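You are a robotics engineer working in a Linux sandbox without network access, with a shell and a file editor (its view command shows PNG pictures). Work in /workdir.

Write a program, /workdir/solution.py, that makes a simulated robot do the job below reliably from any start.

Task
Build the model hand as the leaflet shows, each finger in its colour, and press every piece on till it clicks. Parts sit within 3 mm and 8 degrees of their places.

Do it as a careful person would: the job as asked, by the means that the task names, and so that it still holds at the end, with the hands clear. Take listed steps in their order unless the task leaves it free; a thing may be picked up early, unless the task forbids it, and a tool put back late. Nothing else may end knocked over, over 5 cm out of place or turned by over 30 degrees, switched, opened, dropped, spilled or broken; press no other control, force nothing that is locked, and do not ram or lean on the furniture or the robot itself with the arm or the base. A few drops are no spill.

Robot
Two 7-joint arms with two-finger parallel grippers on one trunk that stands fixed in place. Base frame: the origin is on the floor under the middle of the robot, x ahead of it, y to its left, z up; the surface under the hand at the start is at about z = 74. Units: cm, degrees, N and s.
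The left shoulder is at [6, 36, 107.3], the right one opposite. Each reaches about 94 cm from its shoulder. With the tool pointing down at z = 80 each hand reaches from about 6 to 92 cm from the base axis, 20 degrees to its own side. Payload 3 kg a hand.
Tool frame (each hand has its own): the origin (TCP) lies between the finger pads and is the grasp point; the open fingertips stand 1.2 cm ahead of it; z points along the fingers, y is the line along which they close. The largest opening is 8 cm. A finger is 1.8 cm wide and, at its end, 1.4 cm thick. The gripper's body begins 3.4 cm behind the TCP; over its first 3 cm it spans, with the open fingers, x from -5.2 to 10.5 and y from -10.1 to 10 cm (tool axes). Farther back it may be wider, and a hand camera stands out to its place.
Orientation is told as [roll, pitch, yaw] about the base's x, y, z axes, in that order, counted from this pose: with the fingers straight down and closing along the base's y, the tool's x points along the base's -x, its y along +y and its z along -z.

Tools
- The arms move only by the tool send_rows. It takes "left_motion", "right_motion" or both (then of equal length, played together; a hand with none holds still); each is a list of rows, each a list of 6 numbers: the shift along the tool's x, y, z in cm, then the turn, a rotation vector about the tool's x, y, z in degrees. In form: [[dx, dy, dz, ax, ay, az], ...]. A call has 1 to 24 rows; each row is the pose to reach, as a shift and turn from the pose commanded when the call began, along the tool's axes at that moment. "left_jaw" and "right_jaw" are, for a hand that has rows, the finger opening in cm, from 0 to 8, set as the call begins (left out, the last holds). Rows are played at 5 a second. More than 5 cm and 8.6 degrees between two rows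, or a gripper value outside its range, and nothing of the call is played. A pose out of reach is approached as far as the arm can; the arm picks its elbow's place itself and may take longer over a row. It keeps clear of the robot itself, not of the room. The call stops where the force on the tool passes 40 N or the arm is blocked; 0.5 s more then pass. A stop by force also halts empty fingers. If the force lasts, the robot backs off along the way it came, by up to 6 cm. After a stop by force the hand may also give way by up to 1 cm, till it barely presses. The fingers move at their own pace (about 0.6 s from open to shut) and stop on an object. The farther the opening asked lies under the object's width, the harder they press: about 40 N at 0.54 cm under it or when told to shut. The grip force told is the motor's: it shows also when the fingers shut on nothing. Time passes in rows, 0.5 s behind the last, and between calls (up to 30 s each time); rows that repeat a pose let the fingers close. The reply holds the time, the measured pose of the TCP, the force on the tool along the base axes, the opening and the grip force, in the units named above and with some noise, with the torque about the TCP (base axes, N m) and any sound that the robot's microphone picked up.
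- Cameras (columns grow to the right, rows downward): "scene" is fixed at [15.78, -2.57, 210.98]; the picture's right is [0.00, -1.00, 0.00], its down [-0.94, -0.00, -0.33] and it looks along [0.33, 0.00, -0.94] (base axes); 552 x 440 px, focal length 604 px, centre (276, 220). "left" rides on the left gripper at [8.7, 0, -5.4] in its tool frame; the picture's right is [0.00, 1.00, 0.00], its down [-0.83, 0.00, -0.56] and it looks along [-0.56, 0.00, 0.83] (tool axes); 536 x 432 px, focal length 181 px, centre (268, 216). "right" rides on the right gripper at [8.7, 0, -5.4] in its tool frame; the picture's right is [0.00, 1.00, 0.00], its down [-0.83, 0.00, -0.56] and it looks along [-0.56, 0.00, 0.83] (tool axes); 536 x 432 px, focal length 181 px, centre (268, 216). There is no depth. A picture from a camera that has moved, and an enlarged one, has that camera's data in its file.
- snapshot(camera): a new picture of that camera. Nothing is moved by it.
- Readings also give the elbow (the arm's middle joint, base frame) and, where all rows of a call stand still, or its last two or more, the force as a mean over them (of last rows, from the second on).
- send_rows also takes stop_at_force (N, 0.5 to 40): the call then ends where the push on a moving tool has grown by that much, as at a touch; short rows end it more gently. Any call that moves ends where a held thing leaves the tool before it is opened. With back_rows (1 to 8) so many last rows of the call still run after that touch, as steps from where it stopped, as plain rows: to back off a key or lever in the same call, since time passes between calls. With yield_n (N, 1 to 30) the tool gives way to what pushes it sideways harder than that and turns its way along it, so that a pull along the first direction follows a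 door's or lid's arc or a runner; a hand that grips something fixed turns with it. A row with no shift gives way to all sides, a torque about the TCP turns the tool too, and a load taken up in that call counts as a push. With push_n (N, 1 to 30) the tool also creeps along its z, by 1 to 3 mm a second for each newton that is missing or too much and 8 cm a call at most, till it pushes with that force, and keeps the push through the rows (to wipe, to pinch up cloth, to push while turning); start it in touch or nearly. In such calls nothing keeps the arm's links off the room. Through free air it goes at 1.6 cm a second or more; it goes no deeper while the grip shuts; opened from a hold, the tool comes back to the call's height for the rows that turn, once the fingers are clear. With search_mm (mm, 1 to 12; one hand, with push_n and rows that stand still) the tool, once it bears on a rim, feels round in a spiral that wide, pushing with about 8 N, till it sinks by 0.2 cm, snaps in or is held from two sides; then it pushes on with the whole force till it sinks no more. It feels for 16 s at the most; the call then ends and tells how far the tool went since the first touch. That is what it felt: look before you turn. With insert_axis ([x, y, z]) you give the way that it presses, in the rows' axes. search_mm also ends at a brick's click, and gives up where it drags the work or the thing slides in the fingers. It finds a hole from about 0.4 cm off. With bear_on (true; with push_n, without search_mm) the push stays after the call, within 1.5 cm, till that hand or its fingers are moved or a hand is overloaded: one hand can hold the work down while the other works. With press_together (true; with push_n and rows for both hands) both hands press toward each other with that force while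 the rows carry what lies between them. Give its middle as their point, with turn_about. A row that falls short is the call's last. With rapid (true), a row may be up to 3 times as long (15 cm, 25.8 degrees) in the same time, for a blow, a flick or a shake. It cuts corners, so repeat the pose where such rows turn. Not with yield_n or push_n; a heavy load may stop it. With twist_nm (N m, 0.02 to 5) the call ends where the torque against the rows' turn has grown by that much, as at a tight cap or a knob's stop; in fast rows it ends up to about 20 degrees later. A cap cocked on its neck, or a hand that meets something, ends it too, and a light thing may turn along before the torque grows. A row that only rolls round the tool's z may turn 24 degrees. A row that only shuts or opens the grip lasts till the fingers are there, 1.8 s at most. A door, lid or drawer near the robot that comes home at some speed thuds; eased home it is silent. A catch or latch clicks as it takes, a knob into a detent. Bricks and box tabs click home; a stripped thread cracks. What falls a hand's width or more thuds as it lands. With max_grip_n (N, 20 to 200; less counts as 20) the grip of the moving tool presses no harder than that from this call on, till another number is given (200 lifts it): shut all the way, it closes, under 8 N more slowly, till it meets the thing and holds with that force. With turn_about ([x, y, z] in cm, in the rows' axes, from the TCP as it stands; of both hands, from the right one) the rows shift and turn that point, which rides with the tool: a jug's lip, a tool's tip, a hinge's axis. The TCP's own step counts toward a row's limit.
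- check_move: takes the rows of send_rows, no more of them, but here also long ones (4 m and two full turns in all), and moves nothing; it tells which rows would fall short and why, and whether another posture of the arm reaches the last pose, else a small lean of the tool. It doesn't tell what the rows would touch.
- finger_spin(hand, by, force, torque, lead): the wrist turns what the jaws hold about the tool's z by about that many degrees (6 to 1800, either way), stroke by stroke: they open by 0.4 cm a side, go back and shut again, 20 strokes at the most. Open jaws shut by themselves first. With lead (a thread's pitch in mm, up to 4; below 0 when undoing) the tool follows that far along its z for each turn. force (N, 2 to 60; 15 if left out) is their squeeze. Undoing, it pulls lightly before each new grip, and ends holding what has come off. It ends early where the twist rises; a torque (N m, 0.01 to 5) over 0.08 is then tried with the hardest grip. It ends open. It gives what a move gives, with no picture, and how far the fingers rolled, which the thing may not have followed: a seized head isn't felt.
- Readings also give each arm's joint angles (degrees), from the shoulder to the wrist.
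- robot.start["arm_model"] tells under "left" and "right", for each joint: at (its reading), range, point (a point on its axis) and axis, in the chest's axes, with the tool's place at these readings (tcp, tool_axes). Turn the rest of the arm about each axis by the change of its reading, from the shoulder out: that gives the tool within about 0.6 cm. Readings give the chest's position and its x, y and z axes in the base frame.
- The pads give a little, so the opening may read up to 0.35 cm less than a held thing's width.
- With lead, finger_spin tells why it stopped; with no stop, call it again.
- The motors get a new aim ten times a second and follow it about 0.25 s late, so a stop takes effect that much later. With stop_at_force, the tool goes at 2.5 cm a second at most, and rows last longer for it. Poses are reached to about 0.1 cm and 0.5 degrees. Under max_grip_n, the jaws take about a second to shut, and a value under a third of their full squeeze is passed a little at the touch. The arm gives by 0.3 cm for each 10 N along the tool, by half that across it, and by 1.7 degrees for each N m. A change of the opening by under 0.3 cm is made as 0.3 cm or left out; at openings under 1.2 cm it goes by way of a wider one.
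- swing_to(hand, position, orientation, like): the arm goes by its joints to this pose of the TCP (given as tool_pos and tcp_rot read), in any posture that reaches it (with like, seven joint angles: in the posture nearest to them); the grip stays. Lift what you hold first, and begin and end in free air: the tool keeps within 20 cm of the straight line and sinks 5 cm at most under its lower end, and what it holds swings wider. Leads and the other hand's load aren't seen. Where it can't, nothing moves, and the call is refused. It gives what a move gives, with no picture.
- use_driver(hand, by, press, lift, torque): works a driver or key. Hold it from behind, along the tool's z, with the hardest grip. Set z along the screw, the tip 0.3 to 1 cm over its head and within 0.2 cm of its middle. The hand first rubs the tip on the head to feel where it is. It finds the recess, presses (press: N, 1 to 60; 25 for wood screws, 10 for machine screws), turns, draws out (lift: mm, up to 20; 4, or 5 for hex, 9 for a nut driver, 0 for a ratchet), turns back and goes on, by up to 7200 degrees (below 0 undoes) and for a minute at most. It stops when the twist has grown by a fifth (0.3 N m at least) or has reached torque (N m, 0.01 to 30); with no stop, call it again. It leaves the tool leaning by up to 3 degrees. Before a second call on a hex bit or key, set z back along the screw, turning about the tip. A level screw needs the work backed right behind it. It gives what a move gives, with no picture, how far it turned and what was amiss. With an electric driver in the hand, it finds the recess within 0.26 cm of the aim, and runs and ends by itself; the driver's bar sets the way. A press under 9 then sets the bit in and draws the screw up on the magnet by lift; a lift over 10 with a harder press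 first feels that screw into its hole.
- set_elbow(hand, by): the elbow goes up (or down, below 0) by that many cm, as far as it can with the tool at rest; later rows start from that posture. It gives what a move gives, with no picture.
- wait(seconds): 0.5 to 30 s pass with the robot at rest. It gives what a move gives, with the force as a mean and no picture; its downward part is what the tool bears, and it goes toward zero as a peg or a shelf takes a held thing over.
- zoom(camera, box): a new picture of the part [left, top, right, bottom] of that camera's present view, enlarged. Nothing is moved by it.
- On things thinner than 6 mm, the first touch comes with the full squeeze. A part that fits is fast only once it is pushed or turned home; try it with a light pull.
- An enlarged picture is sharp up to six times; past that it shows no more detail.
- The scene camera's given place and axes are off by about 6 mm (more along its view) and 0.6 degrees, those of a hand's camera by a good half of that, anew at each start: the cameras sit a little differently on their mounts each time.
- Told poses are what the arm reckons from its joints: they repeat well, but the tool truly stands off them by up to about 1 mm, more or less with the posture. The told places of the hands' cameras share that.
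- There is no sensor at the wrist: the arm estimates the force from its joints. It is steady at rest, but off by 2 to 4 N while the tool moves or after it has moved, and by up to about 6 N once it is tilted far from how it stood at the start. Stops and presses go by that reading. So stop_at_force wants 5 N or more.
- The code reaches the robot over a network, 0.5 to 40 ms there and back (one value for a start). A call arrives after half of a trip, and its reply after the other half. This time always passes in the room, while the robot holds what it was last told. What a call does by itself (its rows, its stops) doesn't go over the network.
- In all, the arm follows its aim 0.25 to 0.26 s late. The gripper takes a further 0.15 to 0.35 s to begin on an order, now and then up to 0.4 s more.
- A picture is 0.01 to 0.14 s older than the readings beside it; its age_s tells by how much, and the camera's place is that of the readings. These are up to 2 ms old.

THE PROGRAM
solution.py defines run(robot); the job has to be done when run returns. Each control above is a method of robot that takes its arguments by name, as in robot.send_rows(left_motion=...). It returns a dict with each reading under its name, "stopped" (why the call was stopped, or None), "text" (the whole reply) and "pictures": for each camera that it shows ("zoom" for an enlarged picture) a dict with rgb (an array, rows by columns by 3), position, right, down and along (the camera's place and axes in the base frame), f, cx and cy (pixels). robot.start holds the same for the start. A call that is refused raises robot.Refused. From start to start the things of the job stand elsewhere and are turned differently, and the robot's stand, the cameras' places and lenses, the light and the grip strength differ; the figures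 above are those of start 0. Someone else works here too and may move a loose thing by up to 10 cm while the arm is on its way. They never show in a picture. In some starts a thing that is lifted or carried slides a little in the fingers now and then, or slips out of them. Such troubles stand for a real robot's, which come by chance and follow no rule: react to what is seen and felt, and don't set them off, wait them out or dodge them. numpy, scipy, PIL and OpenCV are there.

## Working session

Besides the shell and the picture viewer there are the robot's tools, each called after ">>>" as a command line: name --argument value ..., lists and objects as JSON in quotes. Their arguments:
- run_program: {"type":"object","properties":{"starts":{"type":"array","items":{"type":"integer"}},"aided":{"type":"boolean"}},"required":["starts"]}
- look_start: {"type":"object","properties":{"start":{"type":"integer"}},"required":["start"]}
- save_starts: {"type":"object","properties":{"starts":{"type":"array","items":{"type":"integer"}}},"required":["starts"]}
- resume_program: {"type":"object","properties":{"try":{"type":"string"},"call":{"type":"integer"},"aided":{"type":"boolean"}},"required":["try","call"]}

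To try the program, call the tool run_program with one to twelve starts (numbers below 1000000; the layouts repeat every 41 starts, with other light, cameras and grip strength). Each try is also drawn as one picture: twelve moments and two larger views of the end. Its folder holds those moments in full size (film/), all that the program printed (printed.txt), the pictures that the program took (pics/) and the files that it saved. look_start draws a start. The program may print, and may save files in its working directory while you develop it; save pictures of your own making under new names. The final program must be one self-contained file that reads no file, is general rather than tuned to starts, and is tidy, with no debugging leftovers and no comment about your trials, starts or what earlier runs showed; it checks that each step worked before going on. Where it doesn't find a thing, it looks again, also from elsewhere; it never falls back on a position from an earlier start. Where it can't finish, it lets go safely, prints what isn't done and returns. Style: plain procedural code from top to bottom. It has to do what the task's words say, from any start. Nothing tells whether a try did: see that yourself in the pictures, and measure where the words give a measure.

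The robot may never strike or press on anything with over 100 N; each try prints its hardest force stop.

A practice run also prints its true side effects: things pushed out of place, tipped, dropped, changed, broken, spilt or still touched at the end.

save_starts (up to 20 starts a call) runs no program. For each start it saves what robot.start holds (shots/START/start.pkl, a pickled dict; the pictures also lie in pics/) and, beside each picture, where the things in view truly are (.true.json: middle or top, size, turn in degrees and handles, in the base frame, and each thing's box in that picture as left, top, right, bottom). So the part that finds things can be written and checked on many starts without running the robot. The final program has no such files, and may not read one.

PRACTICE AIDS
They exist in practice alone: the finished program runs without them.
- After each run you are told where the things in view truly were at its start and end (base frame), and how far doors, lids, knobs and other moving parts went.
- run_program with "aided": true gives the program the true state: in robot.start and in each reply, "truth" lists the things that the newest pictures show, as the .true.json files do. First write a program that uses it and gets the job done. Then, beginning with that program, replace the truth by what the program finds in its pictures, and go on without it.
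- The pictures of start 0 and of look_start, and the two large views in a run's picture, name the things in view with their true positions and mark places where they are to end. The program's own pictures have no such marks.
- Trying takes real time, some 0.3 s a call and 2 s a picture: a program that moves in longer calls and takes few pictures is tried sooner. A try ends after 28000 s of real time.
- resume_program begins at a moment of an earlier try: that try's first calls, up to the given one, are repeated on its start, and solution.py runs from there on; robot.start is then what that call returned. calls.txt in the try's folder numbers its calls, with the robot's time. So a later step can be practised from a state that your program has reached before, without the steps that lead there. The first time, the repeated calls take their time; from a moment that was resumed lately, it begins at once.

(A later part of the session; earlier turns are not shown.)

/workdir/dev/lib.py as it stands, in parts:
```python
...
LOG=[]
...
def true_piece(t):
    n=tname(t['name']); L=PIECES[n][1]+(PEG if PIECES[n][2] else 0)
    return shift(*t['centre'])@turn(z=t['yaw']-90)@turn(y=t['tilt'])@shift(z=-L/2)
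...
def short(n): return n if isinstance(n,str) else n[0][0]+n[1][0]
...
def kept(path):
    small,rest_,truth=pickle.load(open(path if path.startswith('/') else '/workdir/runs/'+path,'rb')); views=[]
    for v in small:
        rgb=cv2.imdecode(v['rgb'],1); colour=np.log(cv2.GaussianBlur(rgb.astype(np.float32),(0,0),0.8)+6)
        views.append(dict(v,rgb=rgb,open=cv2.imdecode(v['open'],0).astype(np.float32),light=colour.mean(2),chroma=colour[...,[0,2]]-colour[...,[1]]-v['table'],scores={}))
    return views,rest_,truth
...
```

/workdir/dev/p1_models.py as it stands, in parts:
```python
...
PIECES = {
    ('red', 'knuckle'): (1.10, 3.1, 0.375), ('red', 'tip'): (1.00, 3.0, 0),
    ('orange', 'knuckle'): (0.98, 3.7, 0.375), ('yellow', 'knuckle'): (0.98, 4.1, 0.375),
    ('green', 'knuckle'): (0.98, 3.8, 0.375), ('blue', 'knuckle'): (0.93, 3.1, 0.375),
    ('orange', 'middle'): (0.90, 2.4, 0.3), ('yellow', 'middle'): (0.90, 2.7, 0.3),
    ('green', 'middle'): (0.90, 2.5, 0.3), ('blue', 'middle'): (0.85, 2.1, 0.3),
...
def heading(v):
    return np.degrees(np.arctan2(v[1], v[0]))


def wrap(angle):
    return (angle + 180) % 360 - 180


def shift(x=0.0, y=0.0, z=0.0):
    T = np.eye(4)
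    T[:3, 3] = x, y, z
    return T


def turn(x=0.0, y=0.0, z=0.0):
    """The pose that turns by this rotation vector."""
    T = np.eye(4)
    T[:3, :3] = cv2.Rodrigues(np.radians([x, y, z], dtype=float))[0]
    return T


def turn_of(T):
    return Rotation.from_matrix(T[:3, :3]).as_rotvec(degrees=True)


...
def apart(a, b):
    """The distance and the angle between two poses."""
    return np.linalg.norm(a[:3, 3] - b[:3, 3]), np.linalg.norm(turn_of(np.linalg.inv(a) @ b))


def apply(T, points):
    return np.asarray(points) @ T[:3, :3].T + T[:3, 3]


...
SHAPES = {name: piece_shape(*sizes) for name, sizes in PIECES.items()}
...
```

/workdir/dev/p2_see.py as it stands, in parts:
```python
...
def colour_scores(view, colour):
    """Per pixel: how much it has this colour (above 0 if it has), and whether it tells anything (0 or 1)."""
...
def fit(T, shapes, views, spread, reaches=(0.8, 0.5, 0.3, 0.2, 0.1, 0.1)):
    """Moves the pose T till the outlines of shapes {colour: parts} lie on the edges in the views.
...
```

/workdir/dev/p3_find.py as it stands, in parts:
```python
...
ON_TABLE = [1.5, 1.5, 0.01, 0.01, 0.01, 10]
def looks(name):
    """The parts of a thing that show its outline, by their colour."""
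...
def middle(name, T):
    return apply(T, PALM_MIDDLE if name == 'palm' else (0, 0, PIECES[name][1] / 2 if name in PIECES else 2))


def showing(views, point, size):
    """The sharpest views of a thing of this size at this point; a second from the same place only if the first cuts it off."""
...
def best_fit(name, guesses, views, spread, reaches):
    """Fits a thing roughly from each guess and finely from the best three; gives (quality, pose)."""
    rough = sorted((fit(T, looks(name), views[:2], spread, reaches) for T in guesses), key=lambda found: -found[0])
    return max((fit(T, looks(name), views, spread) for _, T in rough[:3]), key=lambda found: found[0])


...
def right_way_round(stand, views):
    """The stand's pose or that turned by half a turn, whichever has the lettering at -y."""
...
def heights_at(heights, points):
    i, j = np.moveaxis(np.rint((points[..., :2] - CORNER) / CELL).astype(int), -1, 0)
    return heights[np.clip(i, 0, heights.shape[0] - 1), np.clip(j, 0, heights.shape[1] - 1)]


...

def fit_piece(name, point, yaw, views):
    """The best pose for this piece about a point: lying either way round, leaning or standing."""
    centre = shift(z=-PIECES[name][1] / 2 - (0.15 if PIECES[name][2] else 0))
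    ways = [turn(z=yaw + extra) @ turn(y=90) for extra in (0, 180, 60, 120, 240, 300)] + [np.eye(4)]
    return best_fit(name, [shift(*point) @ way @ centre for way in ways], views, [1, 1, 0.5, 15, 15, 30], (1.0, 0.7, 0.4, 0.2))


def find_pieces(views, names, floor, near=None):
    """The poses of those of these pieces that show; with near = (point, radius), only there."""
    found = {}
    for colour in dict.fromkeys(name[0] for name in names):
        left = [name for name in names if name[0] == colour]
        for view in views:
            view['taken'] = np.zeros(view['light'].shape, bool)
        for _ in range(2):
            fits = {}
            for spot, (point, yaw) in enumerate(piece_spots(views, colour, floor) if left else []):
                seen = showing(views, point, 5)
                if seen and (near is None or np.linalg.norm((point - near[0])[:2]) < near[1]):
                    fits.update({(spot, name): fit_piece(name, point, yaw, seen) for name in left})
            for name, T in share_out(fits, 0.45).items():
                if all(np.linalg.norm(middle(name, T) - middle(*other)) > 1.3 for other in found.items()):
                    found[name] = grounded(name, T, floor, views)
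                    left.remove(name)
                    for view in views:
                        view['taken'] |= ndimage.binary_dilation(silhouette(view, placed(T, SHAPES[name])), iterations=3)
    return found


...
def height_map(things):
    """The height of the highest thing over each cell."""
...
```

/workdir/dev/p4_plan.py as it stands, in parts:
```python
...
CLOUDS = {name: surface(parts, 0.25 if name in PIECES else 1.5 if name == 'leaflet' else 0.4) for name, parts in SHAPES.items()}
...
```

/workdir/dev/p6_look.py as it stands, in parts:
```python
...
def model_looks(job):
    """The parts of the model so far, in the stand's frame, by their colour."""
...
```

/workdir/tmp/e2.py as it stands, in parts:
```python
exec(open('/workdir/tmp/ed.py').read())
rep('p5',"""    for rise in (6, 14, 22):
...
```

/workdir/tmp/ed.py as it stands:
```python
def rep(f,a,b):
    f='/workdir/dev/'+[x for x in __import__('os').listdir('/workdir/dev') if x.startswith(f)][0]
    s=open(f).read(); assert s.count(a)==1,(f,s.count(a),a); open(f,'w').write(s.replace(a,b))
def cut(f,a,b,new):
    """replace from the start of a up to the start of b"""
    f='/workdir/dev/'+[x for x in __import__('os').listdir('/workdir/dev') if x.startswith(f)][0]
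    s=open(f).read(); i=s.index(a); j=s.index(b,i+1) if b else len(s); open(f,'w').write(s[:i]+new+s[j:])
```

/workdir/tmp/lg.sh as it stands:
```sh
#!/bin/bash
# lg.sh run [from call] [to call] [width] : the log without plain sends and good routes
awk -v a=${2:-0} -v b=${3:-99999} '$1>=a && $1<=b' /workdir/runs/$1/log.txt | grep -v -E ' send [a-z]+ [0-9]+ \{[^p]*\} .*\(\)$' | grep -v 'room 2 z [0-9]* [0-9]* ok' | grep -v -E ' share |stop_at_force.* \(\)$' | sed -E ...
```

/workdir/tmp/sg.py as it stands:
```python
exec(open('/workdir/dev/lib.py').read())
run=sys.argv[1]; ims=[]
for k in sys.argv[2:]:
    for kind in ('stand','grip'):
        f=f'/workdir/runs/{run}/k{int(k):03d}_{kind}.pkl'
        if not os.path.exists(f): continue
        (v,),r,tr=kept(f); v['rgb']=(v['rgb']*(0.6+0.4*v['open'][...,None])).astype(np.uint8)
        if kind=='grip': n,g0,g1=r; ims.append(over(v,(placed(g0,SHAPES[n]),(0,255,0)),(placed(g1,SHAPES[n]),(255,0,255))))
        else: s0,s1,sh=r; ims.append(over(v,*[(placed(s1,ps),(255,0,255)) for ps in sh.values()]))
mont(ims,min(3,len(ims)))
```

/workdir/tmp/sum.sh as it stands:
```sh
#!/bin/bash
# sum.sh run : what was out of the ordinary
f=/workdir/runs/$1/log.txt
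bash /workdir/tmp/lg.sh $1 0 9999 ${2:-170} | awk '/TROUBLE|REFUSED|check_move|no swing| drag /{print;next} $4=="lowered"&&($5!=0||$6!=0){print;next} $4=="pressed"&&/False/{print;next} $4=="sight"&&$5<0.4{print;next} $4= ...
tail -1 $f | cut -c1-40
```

View /workdir/tmp/a.png

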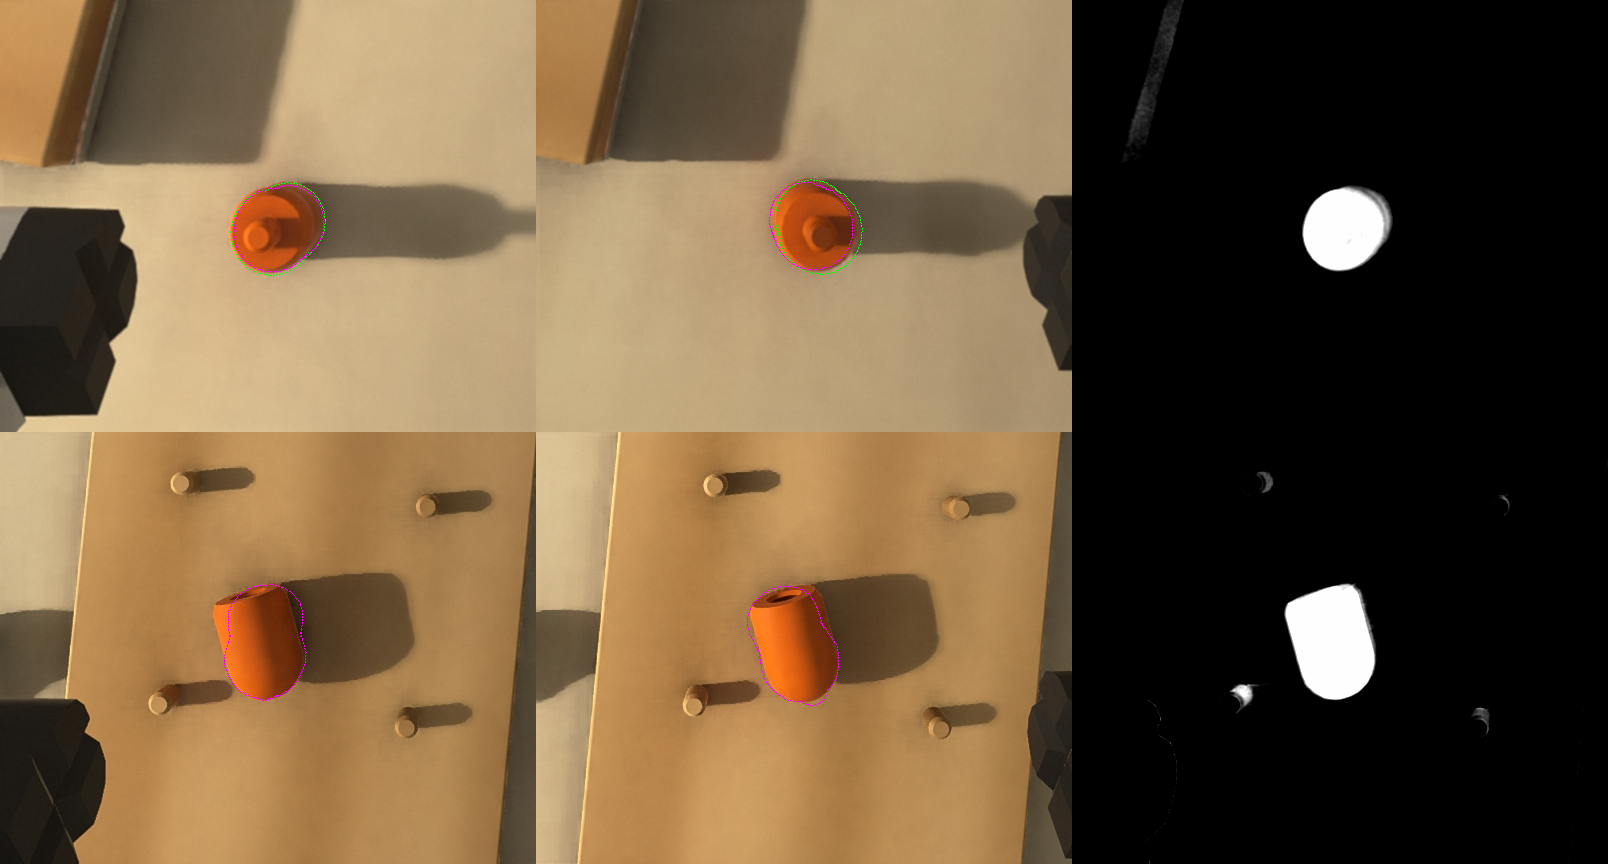

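```bash
cd /workdir && cat > tmp/mg.py <<'EOF'
exec(open('/workdir/dev/lib.py').read())
files=sorted(glob.glob('/workdir/runs/03[3-9]_*/k*_inspect.pkl'))[int(sys.argv[1])::2]
for f in files:
    views,(n,th),tr=kept(f)
    if n not in PIECES or ('038_start242' in f and int(f.split('/')[-1][1:4])>410): continue
    p=middle(n,th[n])
    cand=[(np.linalg.norm(np.array(t['centre'])-p),k) for k,t in tr.items() if k in PIECES and k[0]==n[0]]
    if not cand: continue
    d,k=min(cand)
    if d>3: continue
    T0=true_piece(tr[k]); c=middle(k,T0)
    q={o:fit_piece(o,c,heading(T0[:3,2]),showing(views,c,5))[0] for o in PIECES if o[0]==n[0]} if showing(views,c,5) else None
    if q: print(f.split('runs/')[1][:17],short(n),short(k),'tilt',tr[k]['tilt'],'q %.2f'%q[k],'margin %.2f'%(q[k]-max(v for o,v in q.items() if o!=k)),flush=True)
EOF
(timeout 550 python tmp/mg.py 0 > tmp/mg0.txt &) ; timeout 550 python tmp/mg.py 1 > tmp/mg1.txt; sleep 15; cat tmp/mg0.txt tmp/mg1.txt | wc -l; cat tmp/mg0.txt tmp/mg1.txt | sort -k9 -n | head -30;  cat tmp/mg0.txt tmp/mg1.txt | awk '$2!=$3'
```

```text
261
038_start236/k790 bm bm tilt 0 q 0.90 margin -0.06
038_start236/k778 bm bm tilt 0 q 0.89 margin -0.05
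038_start236/k686 bm bm tilt 0 q 0.90 margin -0.04
038_start236/k708 bm bm tilt 0 q 0.90 margin -0.04
038_start236/k724 bm bm tilt 0 q 0.90 margin -0.04
038_start236/k740 bm bm tilt 0 q 0.89 margin -0.04
038_start236/k814 bm bm tilt 0 q 0.91 margin -0.04
038_start236/k886 bm bm tilt 0 q 0.90 margin -0.04
038_start236/k945 bm bm tilt 0 q 0.90 margin -0.04
038_start236/k802 bm bm tilt 0 q 0.74 margin -0.03
038_start236/k868 bm bm tilt 0 q 0.90 margin -0.03
038_start236/k905 bm bm tilt 0 q 0.75 margin -0.02
038_start236/k850 bm bm tilt 0 q 0.76 margin -0.01
038_start242/k375 om om tilt 0 q 0.88 margin -0.01
038_start242/k393 om om tilt 0 q 0.89 margin -0.01
038_start236/k961 bm bm tilt 0 q 0.73 margin 0.01
037_start112/k476 bm bm tilt 90 q 0.85 margin 0.09
038_start223/k502 bm bm tilt 89 q 0.92 margin 0.09
038_start223/k523 bm bm tilt 88 q 0.92 margin 0.09
038_start228/k785 bm bm tilt 89 q 0.86 margin 0.09
038_start228/k830 bm bm tilt 88 q 0.91 margin 0.09
033_start82/k622_ bm bm tilt 89 q 0.92 margin 0.10
037_start159/k681 bm bm tilt 88 q 0.90 margin 0.10
037_start96/k585_ bm bm tilt 89 q 0.92 margin 0.10
038_start223/k559 ot ot tilt 130 q 0.87 margin 0.10
034_start95/k487_ bm bm tilt 89 q 0.88 margin 0.11
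037_start159/k638 bm bm tilt 89 q 0.92 margin 0.11
038_start227/k565 bm bm tilt 89 q 0.89 margin 0.11
035_start91/k501_ bm bm tilt 89 q 0.91 margin 0.12
038_start238/k270 rk rk tilt 89 q 0.71 margin 0.12
038_start242/k384 om ot tilt 92 q 0.99 margin 0.39
038_start242/k402 om ot tilt 92 q 0.99 margin 0.41
038_start236/k700 bm bt tilt 93 q 0.98 margin 0.14
038_start236/k716 bm bt tilt 93 q 0.98 margin 0.14
038_start236/k732 bm bt tilt 93 q 0.99 margin 0.13
038_start236/k748 bm bt tilt 93 q 0.99 margin 0.14
038_start236/k784 bm bt tilt 93 q 1.00 margin 0.38
038_start236/k796 bm bt tilt 93 q 1.00 margin 0.38
038_start236/k808 bm bt tilt 93 q 1.00 margin 0.38
038_start236/k820 bm bt tilt 93 q 1.00 margin 0.37
038_start236/k859 bm bt tilt 93 q 0.98 margin 0.14
038_start236/k877 bm bt tilt 93 q 0.98 margin 0.14
038_start236/k896 bm bt tilt 93 q 0.99 margin 0.14
038_start236/k915 bm bt tilt 93 q 0.98 margin 0.14
038_start236/k953 bm bt tilt 93 q 1.00 margin 0.34
038_start238/k199 rk rt tilt 91 q 0.77 margin 0.40
```

```bash
cd /workdir && for s in 238 228 236 223 227; do echo == $s; bash tmp/sum.sh 038_start$s 200 | grep -v ' sight '; done
```

```text
== 238
93 t131 r163 lowered 0 1 [-0.06 -0.11 1.19]
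95 t134 r166 lowered 0 -1 [-0.07 0.05 1.08]
97 t139 r171 lowered 1 0 [-0.09 -0. 0.06]
126 t161 r213 TROUBLE (red knuckle) it doesn't show on the table
168 t223 r301 TROUBLE (red knuckle) the fingers shut without it
207 t273 r384 inspected (red knuckle) 0.00 False ()
207 t273 r384 TROUBLE (red knuckle) it is not where it was seen
235 t301 r434 inspected (red knuckle) 0.00 False ()
235 t301 r434 TROUBLE (red knuckle) it is not where it was seen
320 t420 r583 lowered 0 1 [0.02 -0.02 0.4 ]
809 t1086 r1544 send right 8 {} [ 53.97 
== 228
55 t78 r103 drag ([71.41 -13.83 77.79] [68.41 -10.83 77.79] (-161 -15) 4)
104 t149 r181 grip palm 0.18 16 [-0.02 -0. 0.13] [0. 0.27 -0.02] ((palm [46.32 -6.06 88.81] 0 0 err [-0.08 -0.06 0.01] 0.00 1))
104 t149 r181 TROUBLE palm it doesn't show in the fingers as it should
162 t225 r297 grip palm 0.18 16 [0.14 0. 0.05] [-0.01 0.53 -0. ] ((palm [45.99 -6.21 88.9 ] 0 1 err [-0.11 -0.01 -0. ] 0.00 0))
162 t225 r297 TROUBLE palm it doesn't show in the fingers as it should
216 t294 r406 TROUBLE palm it slipped out of the fingers
281 t380 r532 lowered 0 1 [-0.01 0.24 1.29]
283 t384 r539 lowered 0 -1 [0.04 -0.12 0.03]
383 t512 r703 inspected (orange knuckle) 0.00 False ()
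383 t512 r703 TROUBLE (orange knuckle) it is not where it was seen
462 t618 r846 TROUBLE (yellow knuckle) it slipped out of the fingers
528 t693 r957 plan (green knuckle) 408.13 (right (60 -35) 4.70)
718 t944 r1268 TROUBLE (green middle) it slipped out of the fingers
796 t1041 r1421 TROUBLE (blue middle) it slipped out of the fingers
866 t1130 r1576 plan (orange tip) 358.95 (right (98 -24) 3.64)
916 t1206 r1696 lowered 0 1 [0.03 -0.17 0.73]
918 t1209 r1707 lowered 0 -1 [0.03 0.18 0.09]
984 t1297 r1868 lowered 0 1 [-0.06 -0.21 0.07]
999 t1318 r1902 inspected (blue tip) 0.00 False ()
999 t1318 r1902 TROUBLE (blue tip) it is not where it was seen
1056 t1385 r2017 send right 17 {} [ 54.0
== 236
55 t90 r125 drag ([89.06 -19.95 77.89] [83.06 -31.95 77.89] (-169 -30) 13)
107 t170 r207 lowered 0 1 [0.05 -0.18 1.37]
109 t173 r211 lowered 0 -1 [0.01 0.18 1.36]
111 t176 r214 lowered 1 0 [-0.16 0.01 1.36]
113 t179 r218 lowered -1 0 [0.27 -0. 1.37]
115 t182 r221 lowered 0 2 [-0.01 -0.35 1.35]
117 t186 r224 lowered 0 -2 [0.05 0.34 1.35]
119 t188 r229 lowered 1 1.30 [-0.21 -0.3 1.35]
121 t192 r233 lowered -1 -1.30 [0.17 0.27 1.35]
123 t195 r237 lowered 1 -1.30 [-0.16 0.24 1.36]
125 t198 r242 lowered -1 1.30 [0.19 -0.14 1.36]
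125 t198 r242 pressed palm (-180 22) [0.19 -0.14 1.36] False
137 t208 r260 lowered 0 1 [0.03 -0.23 1.39]
139 t211 r264 lowered 0 -1 [0.03 0.12 1.39]
141 t214 r268 lowered 1 0 [-0.14 -0.05 1.38]
143 t217 r273 lowered -1 0 [0.2 -0.02 1.38]
145 t220 r278 lowered 0 2 [0.02 -0.4 1.39]
147 t223 r284 lowered 0 -2 [0.06 0.34 1.38]
149 t226 r288 lowered 1 1.30 [-0.09 -0.3 1.37]
151 t229 r293 lowered -1 -1.30 [0.23 0.19 1.37]
153 t232 r298 lowered 1 -1.30 [-0.17 0.22 1.39]
155 t235 r305 lowered -1 1.30 [0.22 -0.26 1.37]
155 t235 r305 pressed palm (-180 22) [0.22 -0.26 1.37] False
156 t236 r307 TROUBLE palm it doesn't click home
196 t284 r398 inspected palm 0.52 [3.46 177.17] ((palm [44.62 25.53 79.41] 96 16 err [-0.98 0.33 0.71] 96.00 0))
203 t298 r409 TROUBLE palm the fingers met something on the way down
255 t365 r513 lowered 0 1 [-0.07 0.04 0.16]
375 t512 r696 plan (yellow knuckle) 647.23 (left (147 -35) 6.20)
748 t1171 r1623 TROUBLE (blue middle) it is not where it was seen
820 t1339 r1923 TROUBLE (blue middle) it is not where it was seen
915 t1552 r2250 TROUBLE (blue middle) it is not where it was seen
1170 t1953 r2862 send right 7 {} [ 53.96
== 223
72 t100 r125 lowered 0 1 [0. 0.18 1.21]
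74 t103 r128 lowered 0 -1 [-0.02 -0.17 1.31]
76 t106 r132 lowered 1 0 [0.17 -0.03 1.33]
78 t111 r137 lowered -1 0 [-0.11 0.01 0.04]
346 t526 r656 inspected (orange middle) 0.00 False ()
346 t526 r656 TROUBLE (orange middle) it is not where it was seen
559 t803 r1039 plan (orange tip) 369.10 (left (158 -35) 3.29)
742 t1060 r1432 send right 9 {} [ 53.94 
== 227
75 t97 r124 lowered 0 1 [-0.05 0.15 1.25]
77 t100 r128 lowered 0 -1 [0.06 -0.13 1.38]
79 t103 r131 lowered 1 0 [0.22 0.04 1.37]
81 t107 r135 lowered -1 0 [-0.14 0.02 0.1 ]
118 t151 r185 lowered 0 1 [0.09 -0.18 0.86]
120 t154 r188 lowered 0 -1 [0.05 0.05 0.88]
122 t157 r191 lowered 1 0 [-0.09 -0.06 0.24]
349 t490 r628 grip (orange middle) 0.59 16 [0.05 0. -0.06] [-0. -0.83 0. ] ((om [38.85 -0.17 96.08] 54 1 err [-0.05 0.13 0.08] -110.00 1))
399 t555 r722 TROUBLE (yellow middle) it slipped out of the fingers
474 t648 r858 TROUBLE (green middle) it slipped out of the fingers
809 t1103 r1573 send right 8 {} [ 54.03 
```

```bash
cd /workdir && for r in runs/03[3-8]_*; do echo -n "$(basename $r): "; bash tmp/lg.sh $(basename $r) 0 9999 200 | awk '$4=="lowered"{l=l" "$5"/"$6; last=$0} $4=="pressed"{ if($5=="palm"){print l, "|", $6,$7,$8,$9,$10,$11; } l=""}' | tr '\n' ';'; echo; done; grep -h ' s (' runs/03[3-8]_*/log.txt | cut -c1-60 | tr '\n' ';'; ls runs/038_start236/k0*
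```

```text
033_start82:  0/0 | (180 21) [0.04 -0.03 -0.12] True;
034_start95:  0/0 | (0 0) [0.04 0.02 -0.06] True;
035_start91:  0/0 0/1 0/-1 | (180 21) [-0.02 0.04 -0.1 ];
036_start118:  0/0 0/1 0/-1 1/0 -1/0 | (1 15) [-0.14 0.06 -0.06] True;
037_start112:  0/0 0/1 0/-1 1/0 | (-180 0) [-0.19 0.03 -0.03] True;
037_start159:  0/0 | (-180 -15) [-0.03 0.16 -0.08] True;
037_start96:  0/0 | (-180 20) [0.08 0.03 0.01] True;
038_start223:  0/0 0/1 0/-1 1/0 -1/0 | (0 0) [-0.12 0. -0.07] True;
038_start227:  0/0 0/1 0/-1 1/0 -1/0 | (0 14) [-0.17 0.04 -0.02] True;
038_start228:  0/0 0/1 0/-1 | (0 -21) [0.08 -0.07 -0.1 ];
038_start236:  0/0 0/1 0/-1 1/0 -1/0 0/2 0/-2 1/1.30 -1/-1.30 1/-1.30 -1/1.30 | (-180 22) [0.19 -0.14 1.36] False; 0/0 0/1 0/-1 1/0 -1/0 0/2 0/-2 1/1.30 -1/-1.30 1/-1.30 -1/1.30 | (-180 22) [0.22 -0.26 1.37] False; 0/0 0/1 | (0 15) [-0.02 0.01 0.04] True;
038_start238:  0/0 0/1 0/-1 1/0 | (-180 21) [-0.09 -0.01 -0.08] True;
038_start242:  0/0 0/1 0/-1 1/0 | (-180 15) [-0.09 0.03 0. ];
25 t23 r43 s (0.07 0.54);25 t23 r51 s (0.68 0.12);25 t22 r38 s (0.38 0.07);25 t22 r33 s (0.38 0.08);71 t94 r137 s (0.45 0.14);25 t22 r36 s (0.10 0.69);25 t23 r39 s (0.51 0.10);25 t22 r37 s (0.53 0.11);25 t22 r35 s (0.53 0.09);25 t22 r38 s (0.13 0.50);25 t22 r39 s (0.55 0.11);140 t192 r242 s (0.45 0.11);195 t255 r363 s (0.15 0.43);239 t311 r441 s (0.16 0.55);25 t23 r41 s (0.17 0.00);188 t266 r372 s (0.15 0.58);227 t321 r450 s (0.73 0.16);25 t22 r41 s (0.53 0.11);25 t23 r38 s (0.72 0.08);runs/038_start236/k025_survey.pkl
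runs/038_start236/k031_inspect.pkl
runs/038_start236/k055_inspect.pkl
runs/038_start236/k071_inspect.pkl
runs/038_start236/k098_stand.pkl
```

```bash
cd /workdir && cat > tmp/wr.py <<'EOF'
exec(open('/workdir/dev/lib.py').read())
for f in sorted(glob.glob('/workdir/runs/0[23][0-9]_*/k0[0-9]*_inspect.pkl')):
    try: views,(n,th),tr=kept(f)
    except Exception as e: continue
    if n!='stand' or n not in tr: continue
    job={'built':[]}
    q,T=fit(th[n],model_looks(job),views,ON_TABLE,(1.0, 0.7, 0.5, 0.3, 0.2, 0.1, 0.1))
    if abs(wrap(heading(T[:3,0])-tr[n]['yaw']))>90: T=T@turn(z=180)
    LOG.clear(); R=right_way_round(T,views)
    print(f.split('runs/')[1][:18],'%.2f'%q,np.round(LOG[-1][1],2),'OK' if R is T else 'WRONG',[round(fit(S,model_looks(job),views,ON_TABLE,(0.3,0.2,0.1,0.1))[0],2) for S in (T,T@turn(z=180))])
EOF
python tmp/wr.py; python tmp/sg.py 038_start228 104 162; bash tmp/lg.sh 038_start228 95 104 220
```

```text
027_start2/k031_in 0.78 [0.65 0.15] OK [np.float64(0.78), np.float64(0.76)]
027_start4/k031_in 0.79 [0.59 0.09] OK [np.float64(0.79), np.float64(0.81)]
027_start4/k056_in 0.78 [1.1  0.21] OK [np.float64(0.78), np.float64(0.78)]
028_start0/k031_in 0.81 [0.77 0.13] OK [np.float64(0.81), np.float64(0.78)]
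028_start0/k073_in 0.82 [0.7  0.13] OK [np.float64(0.82), np.float64(0.79)]
028_start12/k031_i 0.80 [0.77 0.1 ] OK [np.float64(0.8), np.float64(0.78)]
028_start36/k031_i 0.80 [0.66 0.13] OK [np.float64(0.8), np.float64(0.78)]
029_start42/k033_i 0.81 [0.65 0.15] OK [np.float64(0.81), np.float64(0.8)]
033_start82/k031_i 0.78 [0.78 0.1 ] OK [np.float64(0.78), np.float64(0.75)]
034_start95/k032_i 0.80 [0.67 0.29] OK [np.float64(0.8), np.float64(0.78)]
035_start91/k031_i 0.81 [0.67 0.1 ] OK [np.float64(0.81), np.float64(0.79)]
036_start118/k031_ 0.81 [0.65 0.1 ] OK [np.float64(0.81), np.float64(0.79)]
037_start112/k031_ 0.81 [0.66 0.11] OK [np.float64(0.81), np.float64(0.84)]
037_start159/k031_ 0.83 [0.7  0.12] OK [np.float64(0.83), np.float64(0.8)]
037_start96/k031_i 0.77 [0.81 0.13] OK [np.float64(0.78), np.float64(0.76)]
038_start223/k031_ 0.82 [0.73 0.13] OK [np.float64(0.82), np.float64(0.8)]
038_start227/k031_ 0.80 [0.6 0.1] OK [np.float64(0.8), np.float64(0.81)]
038_start228/k032_ 0.80 [0.77 0.19] OK [np.float64(0.8), np.float64(0.78)]
038_start236/k031_ 0.82 [0.63 0.17] OK [np.float64(0.8), np.float64(0.82)]
038_start238/k032_ 0.81 [0.58 0.28] OK [np.float64(0.81), np.float64(0.8)]
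038_start242/k031_ 0.80 [0.9  0.08] OK [np.float64(0.8), np.float64(0.78)]
96 t137 r163 sight 0.82 [0. 0.02 0.06] [0. -0.01 -0.01] ((stand [48.05 -6.07 77.86] 0 0 err [0.05 0.03 0.06] 0.00 0))
97 t139 r166 route right roll -23 room 0 z None 1 [64 -23 -54 153 15 35 -88]
97 t139 r166 route right roll 337 room 0 z None 1 [82 -46 -55 116 -28 87 -205]
97 t139 r166 swing right 1.50 (9 11 ([55 15 -49 134 19 37 -109] [5 10 0 135 0 35 -96] [5 10 0 135 0 35 -107] [5 10 0 135 0 35 -107]))
99 t144 r172 swung [5 10 0 135 0 35 -96] [5 10 0 135 0 35 -96] [0.08 0.17]
100 t145 r174 swung [5 10 0 135 0 35 -107] [4 10 1 135 0 35 -107] [0.11 0.17]
101 t145 r175 swung [5 10 0 135 0 35 -107] [4 10 1 135 0 35 -107] [0.1 0.24]
104 t149 r181 sight 0.81 [-0.17 0.04 0.02] [0.04 0. 0. ] ((stand [47.88 -6.04 77.82] 0 0 err [-0.12 0.06 0.02] 0.00 0))
104 t149 r181 grip palm 0.18 16 [-0.02 -0. 0.13] [0. 0.27 -0.02] ((palm [46.32 -6.06 88.81] 0 0 err [-0.08 -0.06 0.01] 0.00 1))
104 t149 r181 TROUBLE palm it doesn't show in the fingers as it should
104 t149 r181 measure_grip:1431 < line_up:1610 < press_on:1646 < add_part:1692 < do_step:1715
```

View /workdir/tmp/a.png

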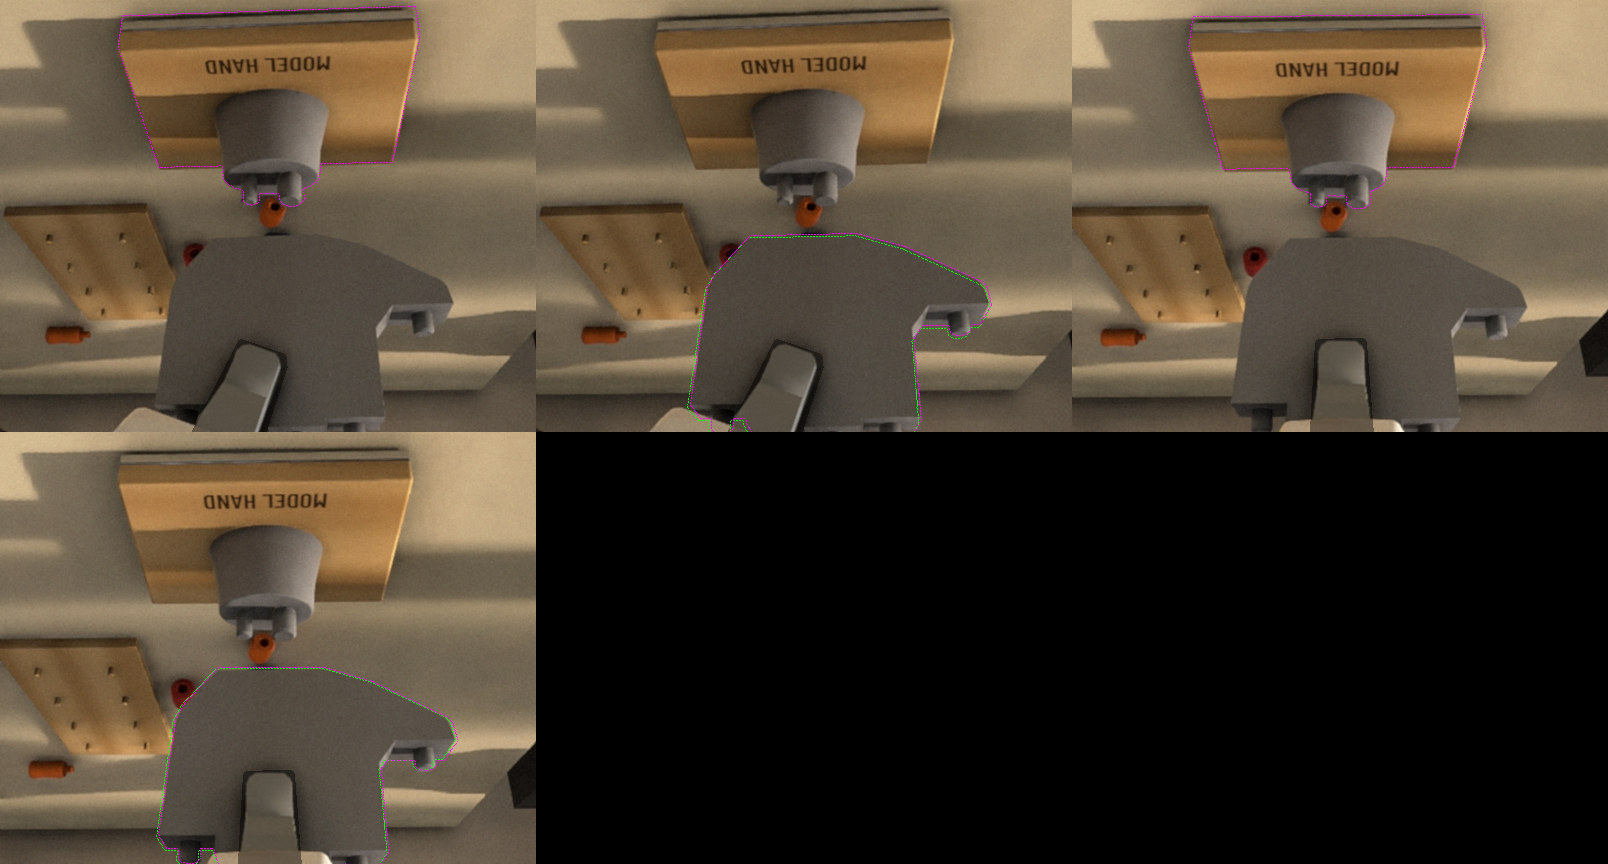

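```bash
cd /workdir && cat > tmp/pg.py <<'EOF'
exec(open('/workdir/dev/lib.py').read())
rng=np.random.default_rng(0)
for f in sorted(glob.glob('/workdir/runs/0[23][0-9]_*/k*_grip.pkl')):
    try: (v,),(n,g0,g1),tr=kept(f)
    except Exception as e: continue
    if n!='palm' or n not in tr: continue
    sp=np.array([0.4, 0.02, 0.4, 0.3, 5, 0.3]); out=[]
    colour_scores(v,'any')
    # views were stored in the tool frame: recover world eye for the table model
    w=dict(v,eye=apply(v['tool'],v['eye']) if False else v['eye'])
    for col in ('grey','any'):
        q,g=fit(g0,{col:SHAPES['palm']},[v],sp)
        qs=[]
        for k in range(4):
            P=shift(rng.normal(0,.5),0,rng.normal(0,.5))@turn(y=rng.normal(0,6))@g1
            q2,g2=max((fit(shift(x, 0, z) @ turn(y=angle) @ P, {col:SHAPES['palm']}, [v], 2*sp, (1.0, 0.8, 0.5, 0.3, 0.2, 0.1, 0.1)) for x, z in ((0, 0), (0.6, 0), (-0.6, 0), (0, 0.6), (0, -0.6)) for angle in (0, -20, 20)),key=lambda f:f[0])
            qs.append(round(apart(g2,g)[0],2))
        out.append('%s %.2f %s a%.1f %s'%(col,q,(g-g1)[:3,3][[0,2]],turn_of(g@np.linalg.inv(g1))[1],max(qs)))
    print(f.split('runs/')[1][:17],' | '.join(out),flush=True)
EOF
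timeout 550 python tmp/pg.py
```

```text
027_start4/k074_g grey 0.58 [0.01 0.  ] a-0.1 0.04 | any 0.60 [ 0.1  -0.02] a-0.0 0.3
027_start4/k099_g grey 0.70 [-0. -0.] a0.0 0.04 | any 0.72 [0. 0.] a-0.1 0.03
028_start0/k120_g grey 0.48 [ 0.04 -0.02] a-0.3 0.3 | any 0.57 [ 0.13 -0.06] a-0.7 0.43
028_start0/k147_g grey 0.70 [-0. -0.] a-0.0 0.12 | any 0.73 [ 0.   -0.01] a-0.1 0.1
028_start12/k079_ grey 0.51 [ 0.06 -0.02] a-0.5 0.1 | any 0.54 [ 0.11 -0.06] a-1.1 0.12
028_start12/k103_ grey 0.71 [-0. -0.] a-0.0 0.09 | any 0.72 [0.01 0.  ] a-0.0 0.08
029_start42/k066_ grey 0.00 [-0.28 -0.1 ] a2.0 0.43 | any 0.55 [-0.19 -0.12] a1.0 0.23
029_start42/k113_ grey 0.38 [0.21 0.03] a0.4 0.52 | any 0.43 [0.26 0.07] a0.7 0.26
029_start42/k139_ grey 0.73 [-0. -0.] a0.0 0.07 | any 0.73 [-0.   -0.01] a-0.0 0.06
033_start82/k106_ grey 0.71 [-0. -0.] a-0.0 0.12 | any 0.74 [0.01 0.01] a-0.1 0.08
034_start95/k096_ grey 0.74 [ 0. -0.] a0.0 0.09 | any 0.78 [-0.02 -0.  ] a-0.1 0.06
035_start91/k104_ grey 0.72 [-0.  0.] a0.0 0.04 | any 0.72 [ 0. -0.] a-0.0 0.05
036_start118/k116 grey 0.72 [-0.  0.] a-0.0 0.1 | any 0.76 [-0.01  0.  ] a-0.1 1.48
037_start112/k070 grey 0.78 [ 0. -0.] a0.0 0.03 | any 0.78 [0.   0.01] a-0.0 0.04
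037_start159/k095 grey 0.77 [-0. -0.] a-0.0 0.04 | any 0.79 [ 0.01 -0.01] a0.0 0.04
037_start96/k090_ grey 0.69 [0. 0.] a0.0 0.08 | any 0.73 [ 0.03 -0.01] a0.1 0.09
038_start223/k068 grey 0.76 [ 0. -0.] a0.0 0.04 | any 0.77 [-0.01 -0.01] a-0.1 0.05
038_start227/k071 grey 0.75 [ 0. -0.] a0.0 0.11 | any 0.75 [-0.02  0.01] a-0.1 0.08
038_start228/k104 grey 0.21 [ 0. -0.] a0.0 0.07 | any 0.63 [ 0.07 -0.04] a0.5 0.09
038_start228/k162 grey 0.23 [-0.  0.] a-0.0 0.07 | any 0.68 [-0.07  0.01] a-0.4 0.21
038_start228/k277 grey 0.73 [-0.  0.] a-0.0 0.07 | any 0.72 [-0.03  0.01] a-0.1 0.06
038_start236/k103 grey 0.71 [ 0. -0.] a0.0 0.11 | any 0.71 [-0.02 -0.  ] a-0.2 0.09
038_start236/k133 grey 0.70 [-0. -0.] a-0.0 0.07 | any 0.73 [-0.01  0.  ] a-0.2 0.06
038_start236/k251 grey 0.67 [ 0. -0.] a0.0 0.06 | any 0.69 [-0.01  0.02] a-0.1 0.04
038_start238/k089 grey 0.74 [0. 0.] a0.0 0.1 | any 0.76 [0.01 0.02] a-0.1 0.07
038_start242/k070 grey 0.65 [0. 0.] a-0.0 0.08 | any 0.74 [0.01 0.07] a-0.3 0.04
```

```bash
cd /workdir && cat > tmp/e3.py <<'EOF'
exec(open('/workdir/tmp/ed.py').read())
cut('p3','def fit_piece','def find_pieces','''def fit_piece(name, point, yaw, views, floor):
    """The best pose for this piece about a point: lying either way round, leaning, or standing on the floor there."""
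    centre = shift(z=-PIECES[name][1] / 2 - (0.15 if PIECES[name][2] else 0))
    ways = [turn(z=yaw + extra) @ turn(y=90) for extra in (0, 180, 60, 120, 240, 300)] + [np.eye(4)]
    quality, T = best_fit(name, [shift(*point) @ way @ centre for way in ways], views, [1, 1, 0.5, 15, 15, 30], (1.0, 0.7, 0.4, 0.2))
    if abs(T[2, 2]) < 0.9:
        return quality, T
    ground = np.median(heights_at(floor, apply(T, CLOUDS[name])))
    return fit(shift(*middle(name, T)[:2], ground), looks(name), views, ON_TABLE)


''')
rep('p3',"fit_piece(name, point, yaw, seen) for","fit_piece(name, point, yaw, seen, floor) for")
EOF
python tmp/e3.py; cat > tmp/mg2.py <<'EOF'
exec(open('/workdir/dev/lib.py').read())
rows=[l.split() for l in open('tmp/mg0.txt').readlines()+open('tmp/mg1.txt').readlines()]
rows=[r for r in rows if float(r[-1])<0.15 or r[1]!=r[2] or abs(int(r[4])-90)>20]
for r in sorted(rows)[int(sys.argv[1])::2]:
    f=glob.glob('/workdir/runs/'+r[0].rstrip('_')+'_inspect.pkl')
    if not f: continue
    f=f[0]
    views,(n,th),tr=kept(f)
    p=middle(n,th[n]); floor=height_map({k:T for k,T in th.items() if k in('long board','short board','rack','stand')})
    d,k=min([(np.linalg.norm(np.array(t['centre'])-p),k) for k,t in tr.items() if k in PIECES and k[0]==n[0]])
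    T0=true_piece(tr[k]); c=middle(k,T0)
    F={o:fit_piece(o,c,heading(T0[:3,2]),showing(views,c,5),floor) for o in PIECES if o[0]==n[0]}
    print(r[0],short(n),short(k),'tilt',tr[k]['tilt'],'was',r[-1],{short(o):(round(float(q),2),round(np.degrees(np.arccos(T[2,2])))) for o,(q,T) in F.items()},(middle(k,F[k][1])-c),flush=True)
EOF
(timeout 550 python tmp/mg2.py 0 > tmp/m0.txt &) ; timeout 550 python tmp/mg2.py 1 > tmp/m1.txt; sleep 5; sort tmp/m0.txt tmp/m1.txt | tr -d "':" 
```

```text
033_start82/k622_ bm bm tilt 89 was 0.10 {bk (0.2, 0), bm (0.92, 85), bt (0.82, 88)} [-0.02  0.13 -0.2 ]
034_start95/k487_ bm bm tilt 89 was 0.11 {bk (0.43, 44), bm (0.88, 84), bt (0.78, 89)} [-0.21 -0.11 -0.32]
035_start91/k501_ bm bm tilt 89 was 0.12 {bk (0.27, 0), bm (0.91, 87), bt (0.78, 89)} [ 0.03  0.05 -0.29]
037_start112/k432 bm bm tilt 89 was 0.13 {bk (0.28, 0), bm (0.9, 88), bt (0.78, 89)} [ 0.   -0.16 -0.28]
037_start112/k476 bm bm tilt 90 was 0.09 {bk (0.37, 86), bm (0.85, 90), bt (0.76, 91)} [-0.76 -0.56 -0.23]
037_start159/k638 bm bm tilt 89 was 0.11 {bk (0.27, 0), bm (0.92, 85), bt (0.81, 88)} [-0.   -0.07 -0.24]
037_start159/k681 bm bm tilt 88 was 0.10 {bk (0.35, 89), bm (0.9, 84), bt (0.8, 88)} [-0.63  0.52 -0.29]
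037_start96/k585_ bm bm tilt 89 was 0.10 {bk (0.3, 0), bm (0.92, 84), bt (0.82, 88)} [ 0.   -0.07 -0.15]
038_start223/k502 bm bm tilt 89 was 0.09 {bk (0.57, 109), bm (0.92, 86), bt (0.83, 85)} [ 0.05 -0.01 -0.33]
038_start223/k523 bm bm tilt 88 was 0.09 {bk (0.42, 122), bm (0.92, 83), bt (0.83, 86)} [-0.16 -0.01 -0.4 ]
038_start223/k559 ot ot tilt 130 was 0.10 {ok (0.11, 0), om (0.76, 26), ot (0.87, 88)} [-0.23 -0.05 -0.24]
038_start227/k565 bm bm tilt 89 was 0.11 {bk (0.26, 0), bm (0.89, 84), bt (0.78, 89)} [-0.14  0.23 -0.28]
038_start228/k785 bm bm tilt 89 was 0.09 {bk (0.36, 83), bm (0.86, 94), bt (0.77, 92)} [-0.08 -0.04 -0.22]
038_start228/k830 bm bm tilt 88 was 0.09 {bk (0.44, 55), bm (0.91, 92), bt (0.82, 89)} [ 0.08  0.2  -0.31]
038_start236/k686 bm bm tilt 0 was -0.04 {bk (0.24, 0), bm (0.82, 0), bt (0.92, 0)} [-0.08  0.04  0.05]
038_start236/k700 bm bt tilt 93 was 0.14 {bk (0.63, 71), bm (0.84, 81), bt (0.98, 93)} [-0.03 -0.07 -0.07]
038_start236/k708 bm bm tilt 0 was -0.04 {bk (0.25, 0), bm (0.83, 0), bt (0.92, 0)} [-0.06  0.07  0.05]
038_start236/k716 bm bt tilt 93 was 0.14 {bk (0.65, 71), bm (0.85, 81), bt (0.98, 93)} [-0.   -0.08 -0.08]
038_start236/k724 bm bm tilt 0 was -0.04 {bk (0.24, 0), bm (0.82, 0), bt (0.93, 0)} [-0.06  0.07  0.05]
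038_start236/k732 bm bt tilt 93 was 0.13 {bk (0.66, 71), bm (0.85, 81), bt (0.99, 93)} [ 0.04 -0.1  -0.1 ]
038_start236/k740 bm bm tilt 0 was -0.04 {bk (0.23, 0), bm (0.75, 0), bt (0.91, 0)} [-0.04  0.06  0.05]
038_start236/k748 bm bt tilt 93 was 0.14 {bk (0.63, 71), bm (0.84, 80), bt (0.99, 93)} [-0.02 -0.06 -0.05]
038_start236/k778 bm bm tilt 0 was -0.05 {bk (0.23, 0), bm (0.76, 0), bt (0.92, 0)} [-0.07  0.08  0.05]
038_start236/k784 bm bt tilt 93 was 0.38 {bk (0.28, 0), bm (0.61, 129), bt (1.0, 93)} [ 0.05  0.06 -0.14]
038_start236/k790 bm bm tilt 0 was -0.06 {bk (0.23, 0), bm (0.77, 0), bt (0.93, 0)} [-0.05  0.1   0.05]
038_start236/k796 bm bt tilt 93 was 0.38 {bk (0.27, 0), bm (0.62, 129), bt (1.0, 93)} [ 0.05  0.06 -0.13]
038_start236/k802 bm bm tilt 0 was -0.03 {bk (0.15, 0), bm (0.7, 0), bt (0.77, 0)} [-0.05  0.08  0.05]
038_start236/k808 bm bt tilt 93 was 0.38 {bk (0.28, 0), bm (0.62, 129), bt (1.0, 92)} [ 0.06  0.07 -0.15]
038_start236/k814 bm bm tilt 0 was -0.04 {bk (0.23, 0), bm (0.75, 0), bt (0.93, 0)} [-0.06  0.08  0.05]
038_start236/k820 bm bt tilt 93 was 0.37 {bk (0.26, 0), bm (0.63, 129), bt (1.0, 92)} [ 0.07  0.07 -0.13]
038_start236/k850 bm bm tilt 0 was -0.01 {bk (0.39, 137), bm (0.71, 0), bt (0.77, 0)} [-0.09  0.13  0.05]
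038_start236/k859 bm bt tilt 93 was 0.14 {bk (0.65, 71), bm (0.85, 80), bt (0.98, 93)} [-0.   -0.11 -0.11]
038_start236/k868 bm bm tilt 0 was -0.03 {bk (0.23, 0), bm (0.75, 0), bt (0.92, 0)} [-0.07  0.07  0.05]
038_start236/k877 bm bt tilt 93 was 0.14 {bk (0.64, 71), bm (0.84, 81), bt (0.98, 93)} [ 0.   -0.09 -0.1 ]
038_start236/k886 bm bm tilt 0 was -0.04 {bk (0.22, 0), bm (0.77, 0), bt (0.92, 0)} [-0.04  0.09  0.05]
038_start236/k896 bm bt tilt 93 was 0.14 {bk (0.66, 71), bm (0.85, 81), bt (0.99, 93)} [ 0.02 -0.1  -0.12]
038_start236/k905 bm bm tilt 0 was -0.02 {bk (0.4, 43), bm (0.71, 0), bt (0.77, 0)} [-0.06  0.11  0.05]
038_start236/k915 bm bt tilt 93 was 0.14 {bk (0.64, 71), bm (0.85, 81), bt (0.98, 93)} [ 0.01 -0.11 -0.1 ]
038_start236/k945 bm bm tilt 0 was -0.04 {bk (0.23, 0), bm (0.76, 0), bt (0.91, 0)} [-0.05  0.07  0.05]
038_start236/k953 bm bt tilt 93 was 0.34 {bk (0.46, 139), bm (0.66, 124), bt (1.0, 92)} [-0.06 -0.04 -0.05]
038_start236/k961 bm bm tilt 0 was 0.01 {bk (0.14, 0), bm (0.72, 0), bt (0.73, 0)} [-0.05  0.05  0.05]
038_start238/k199 rk rt tilt 91 was 0.40 {rk (0.38, 86), rt (0.77, 91)} [ 0.12 -0.05 -0.04]
038_start238/k270 rk rk tilt 89 was 0.12 {rk (0.71, 88), rt (0.59, 84)} [ 0.18 -0.04 -0.32]
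038_start238/k635 bm bm tilt 89 was 0.13 {bk (0.25, 0), bm (0.91, 86), bt (0.79, 88)} [ 0.1  -0.02 -0.29]
038_start242/k375 om om tilt 0 was -0.01 {ok (0.16, 0), om (0.79, 0), ot (0.88, 0)} [-0.09  0.03 -0.  ]
038_start242/k384 om ot tilt 92 was 0.39 {ok (0.13, 0), om (0.22, 0), ot (0.99, 91)} [-0.02 -0.18 -0.03]
038_start242/k393 om om tilt 0 was -0.01 {ok (0.17, 0), om (0.81, 0), ot (0.89, 0)} [-0.09  0.05 -0.  ]
038_start242/k402 om ot tilt 92 was 0.41 {ok (0.11, 0), om (0.22, 0), ot (0.99, 91)} [-0.01 -0.15 -0.03]
```

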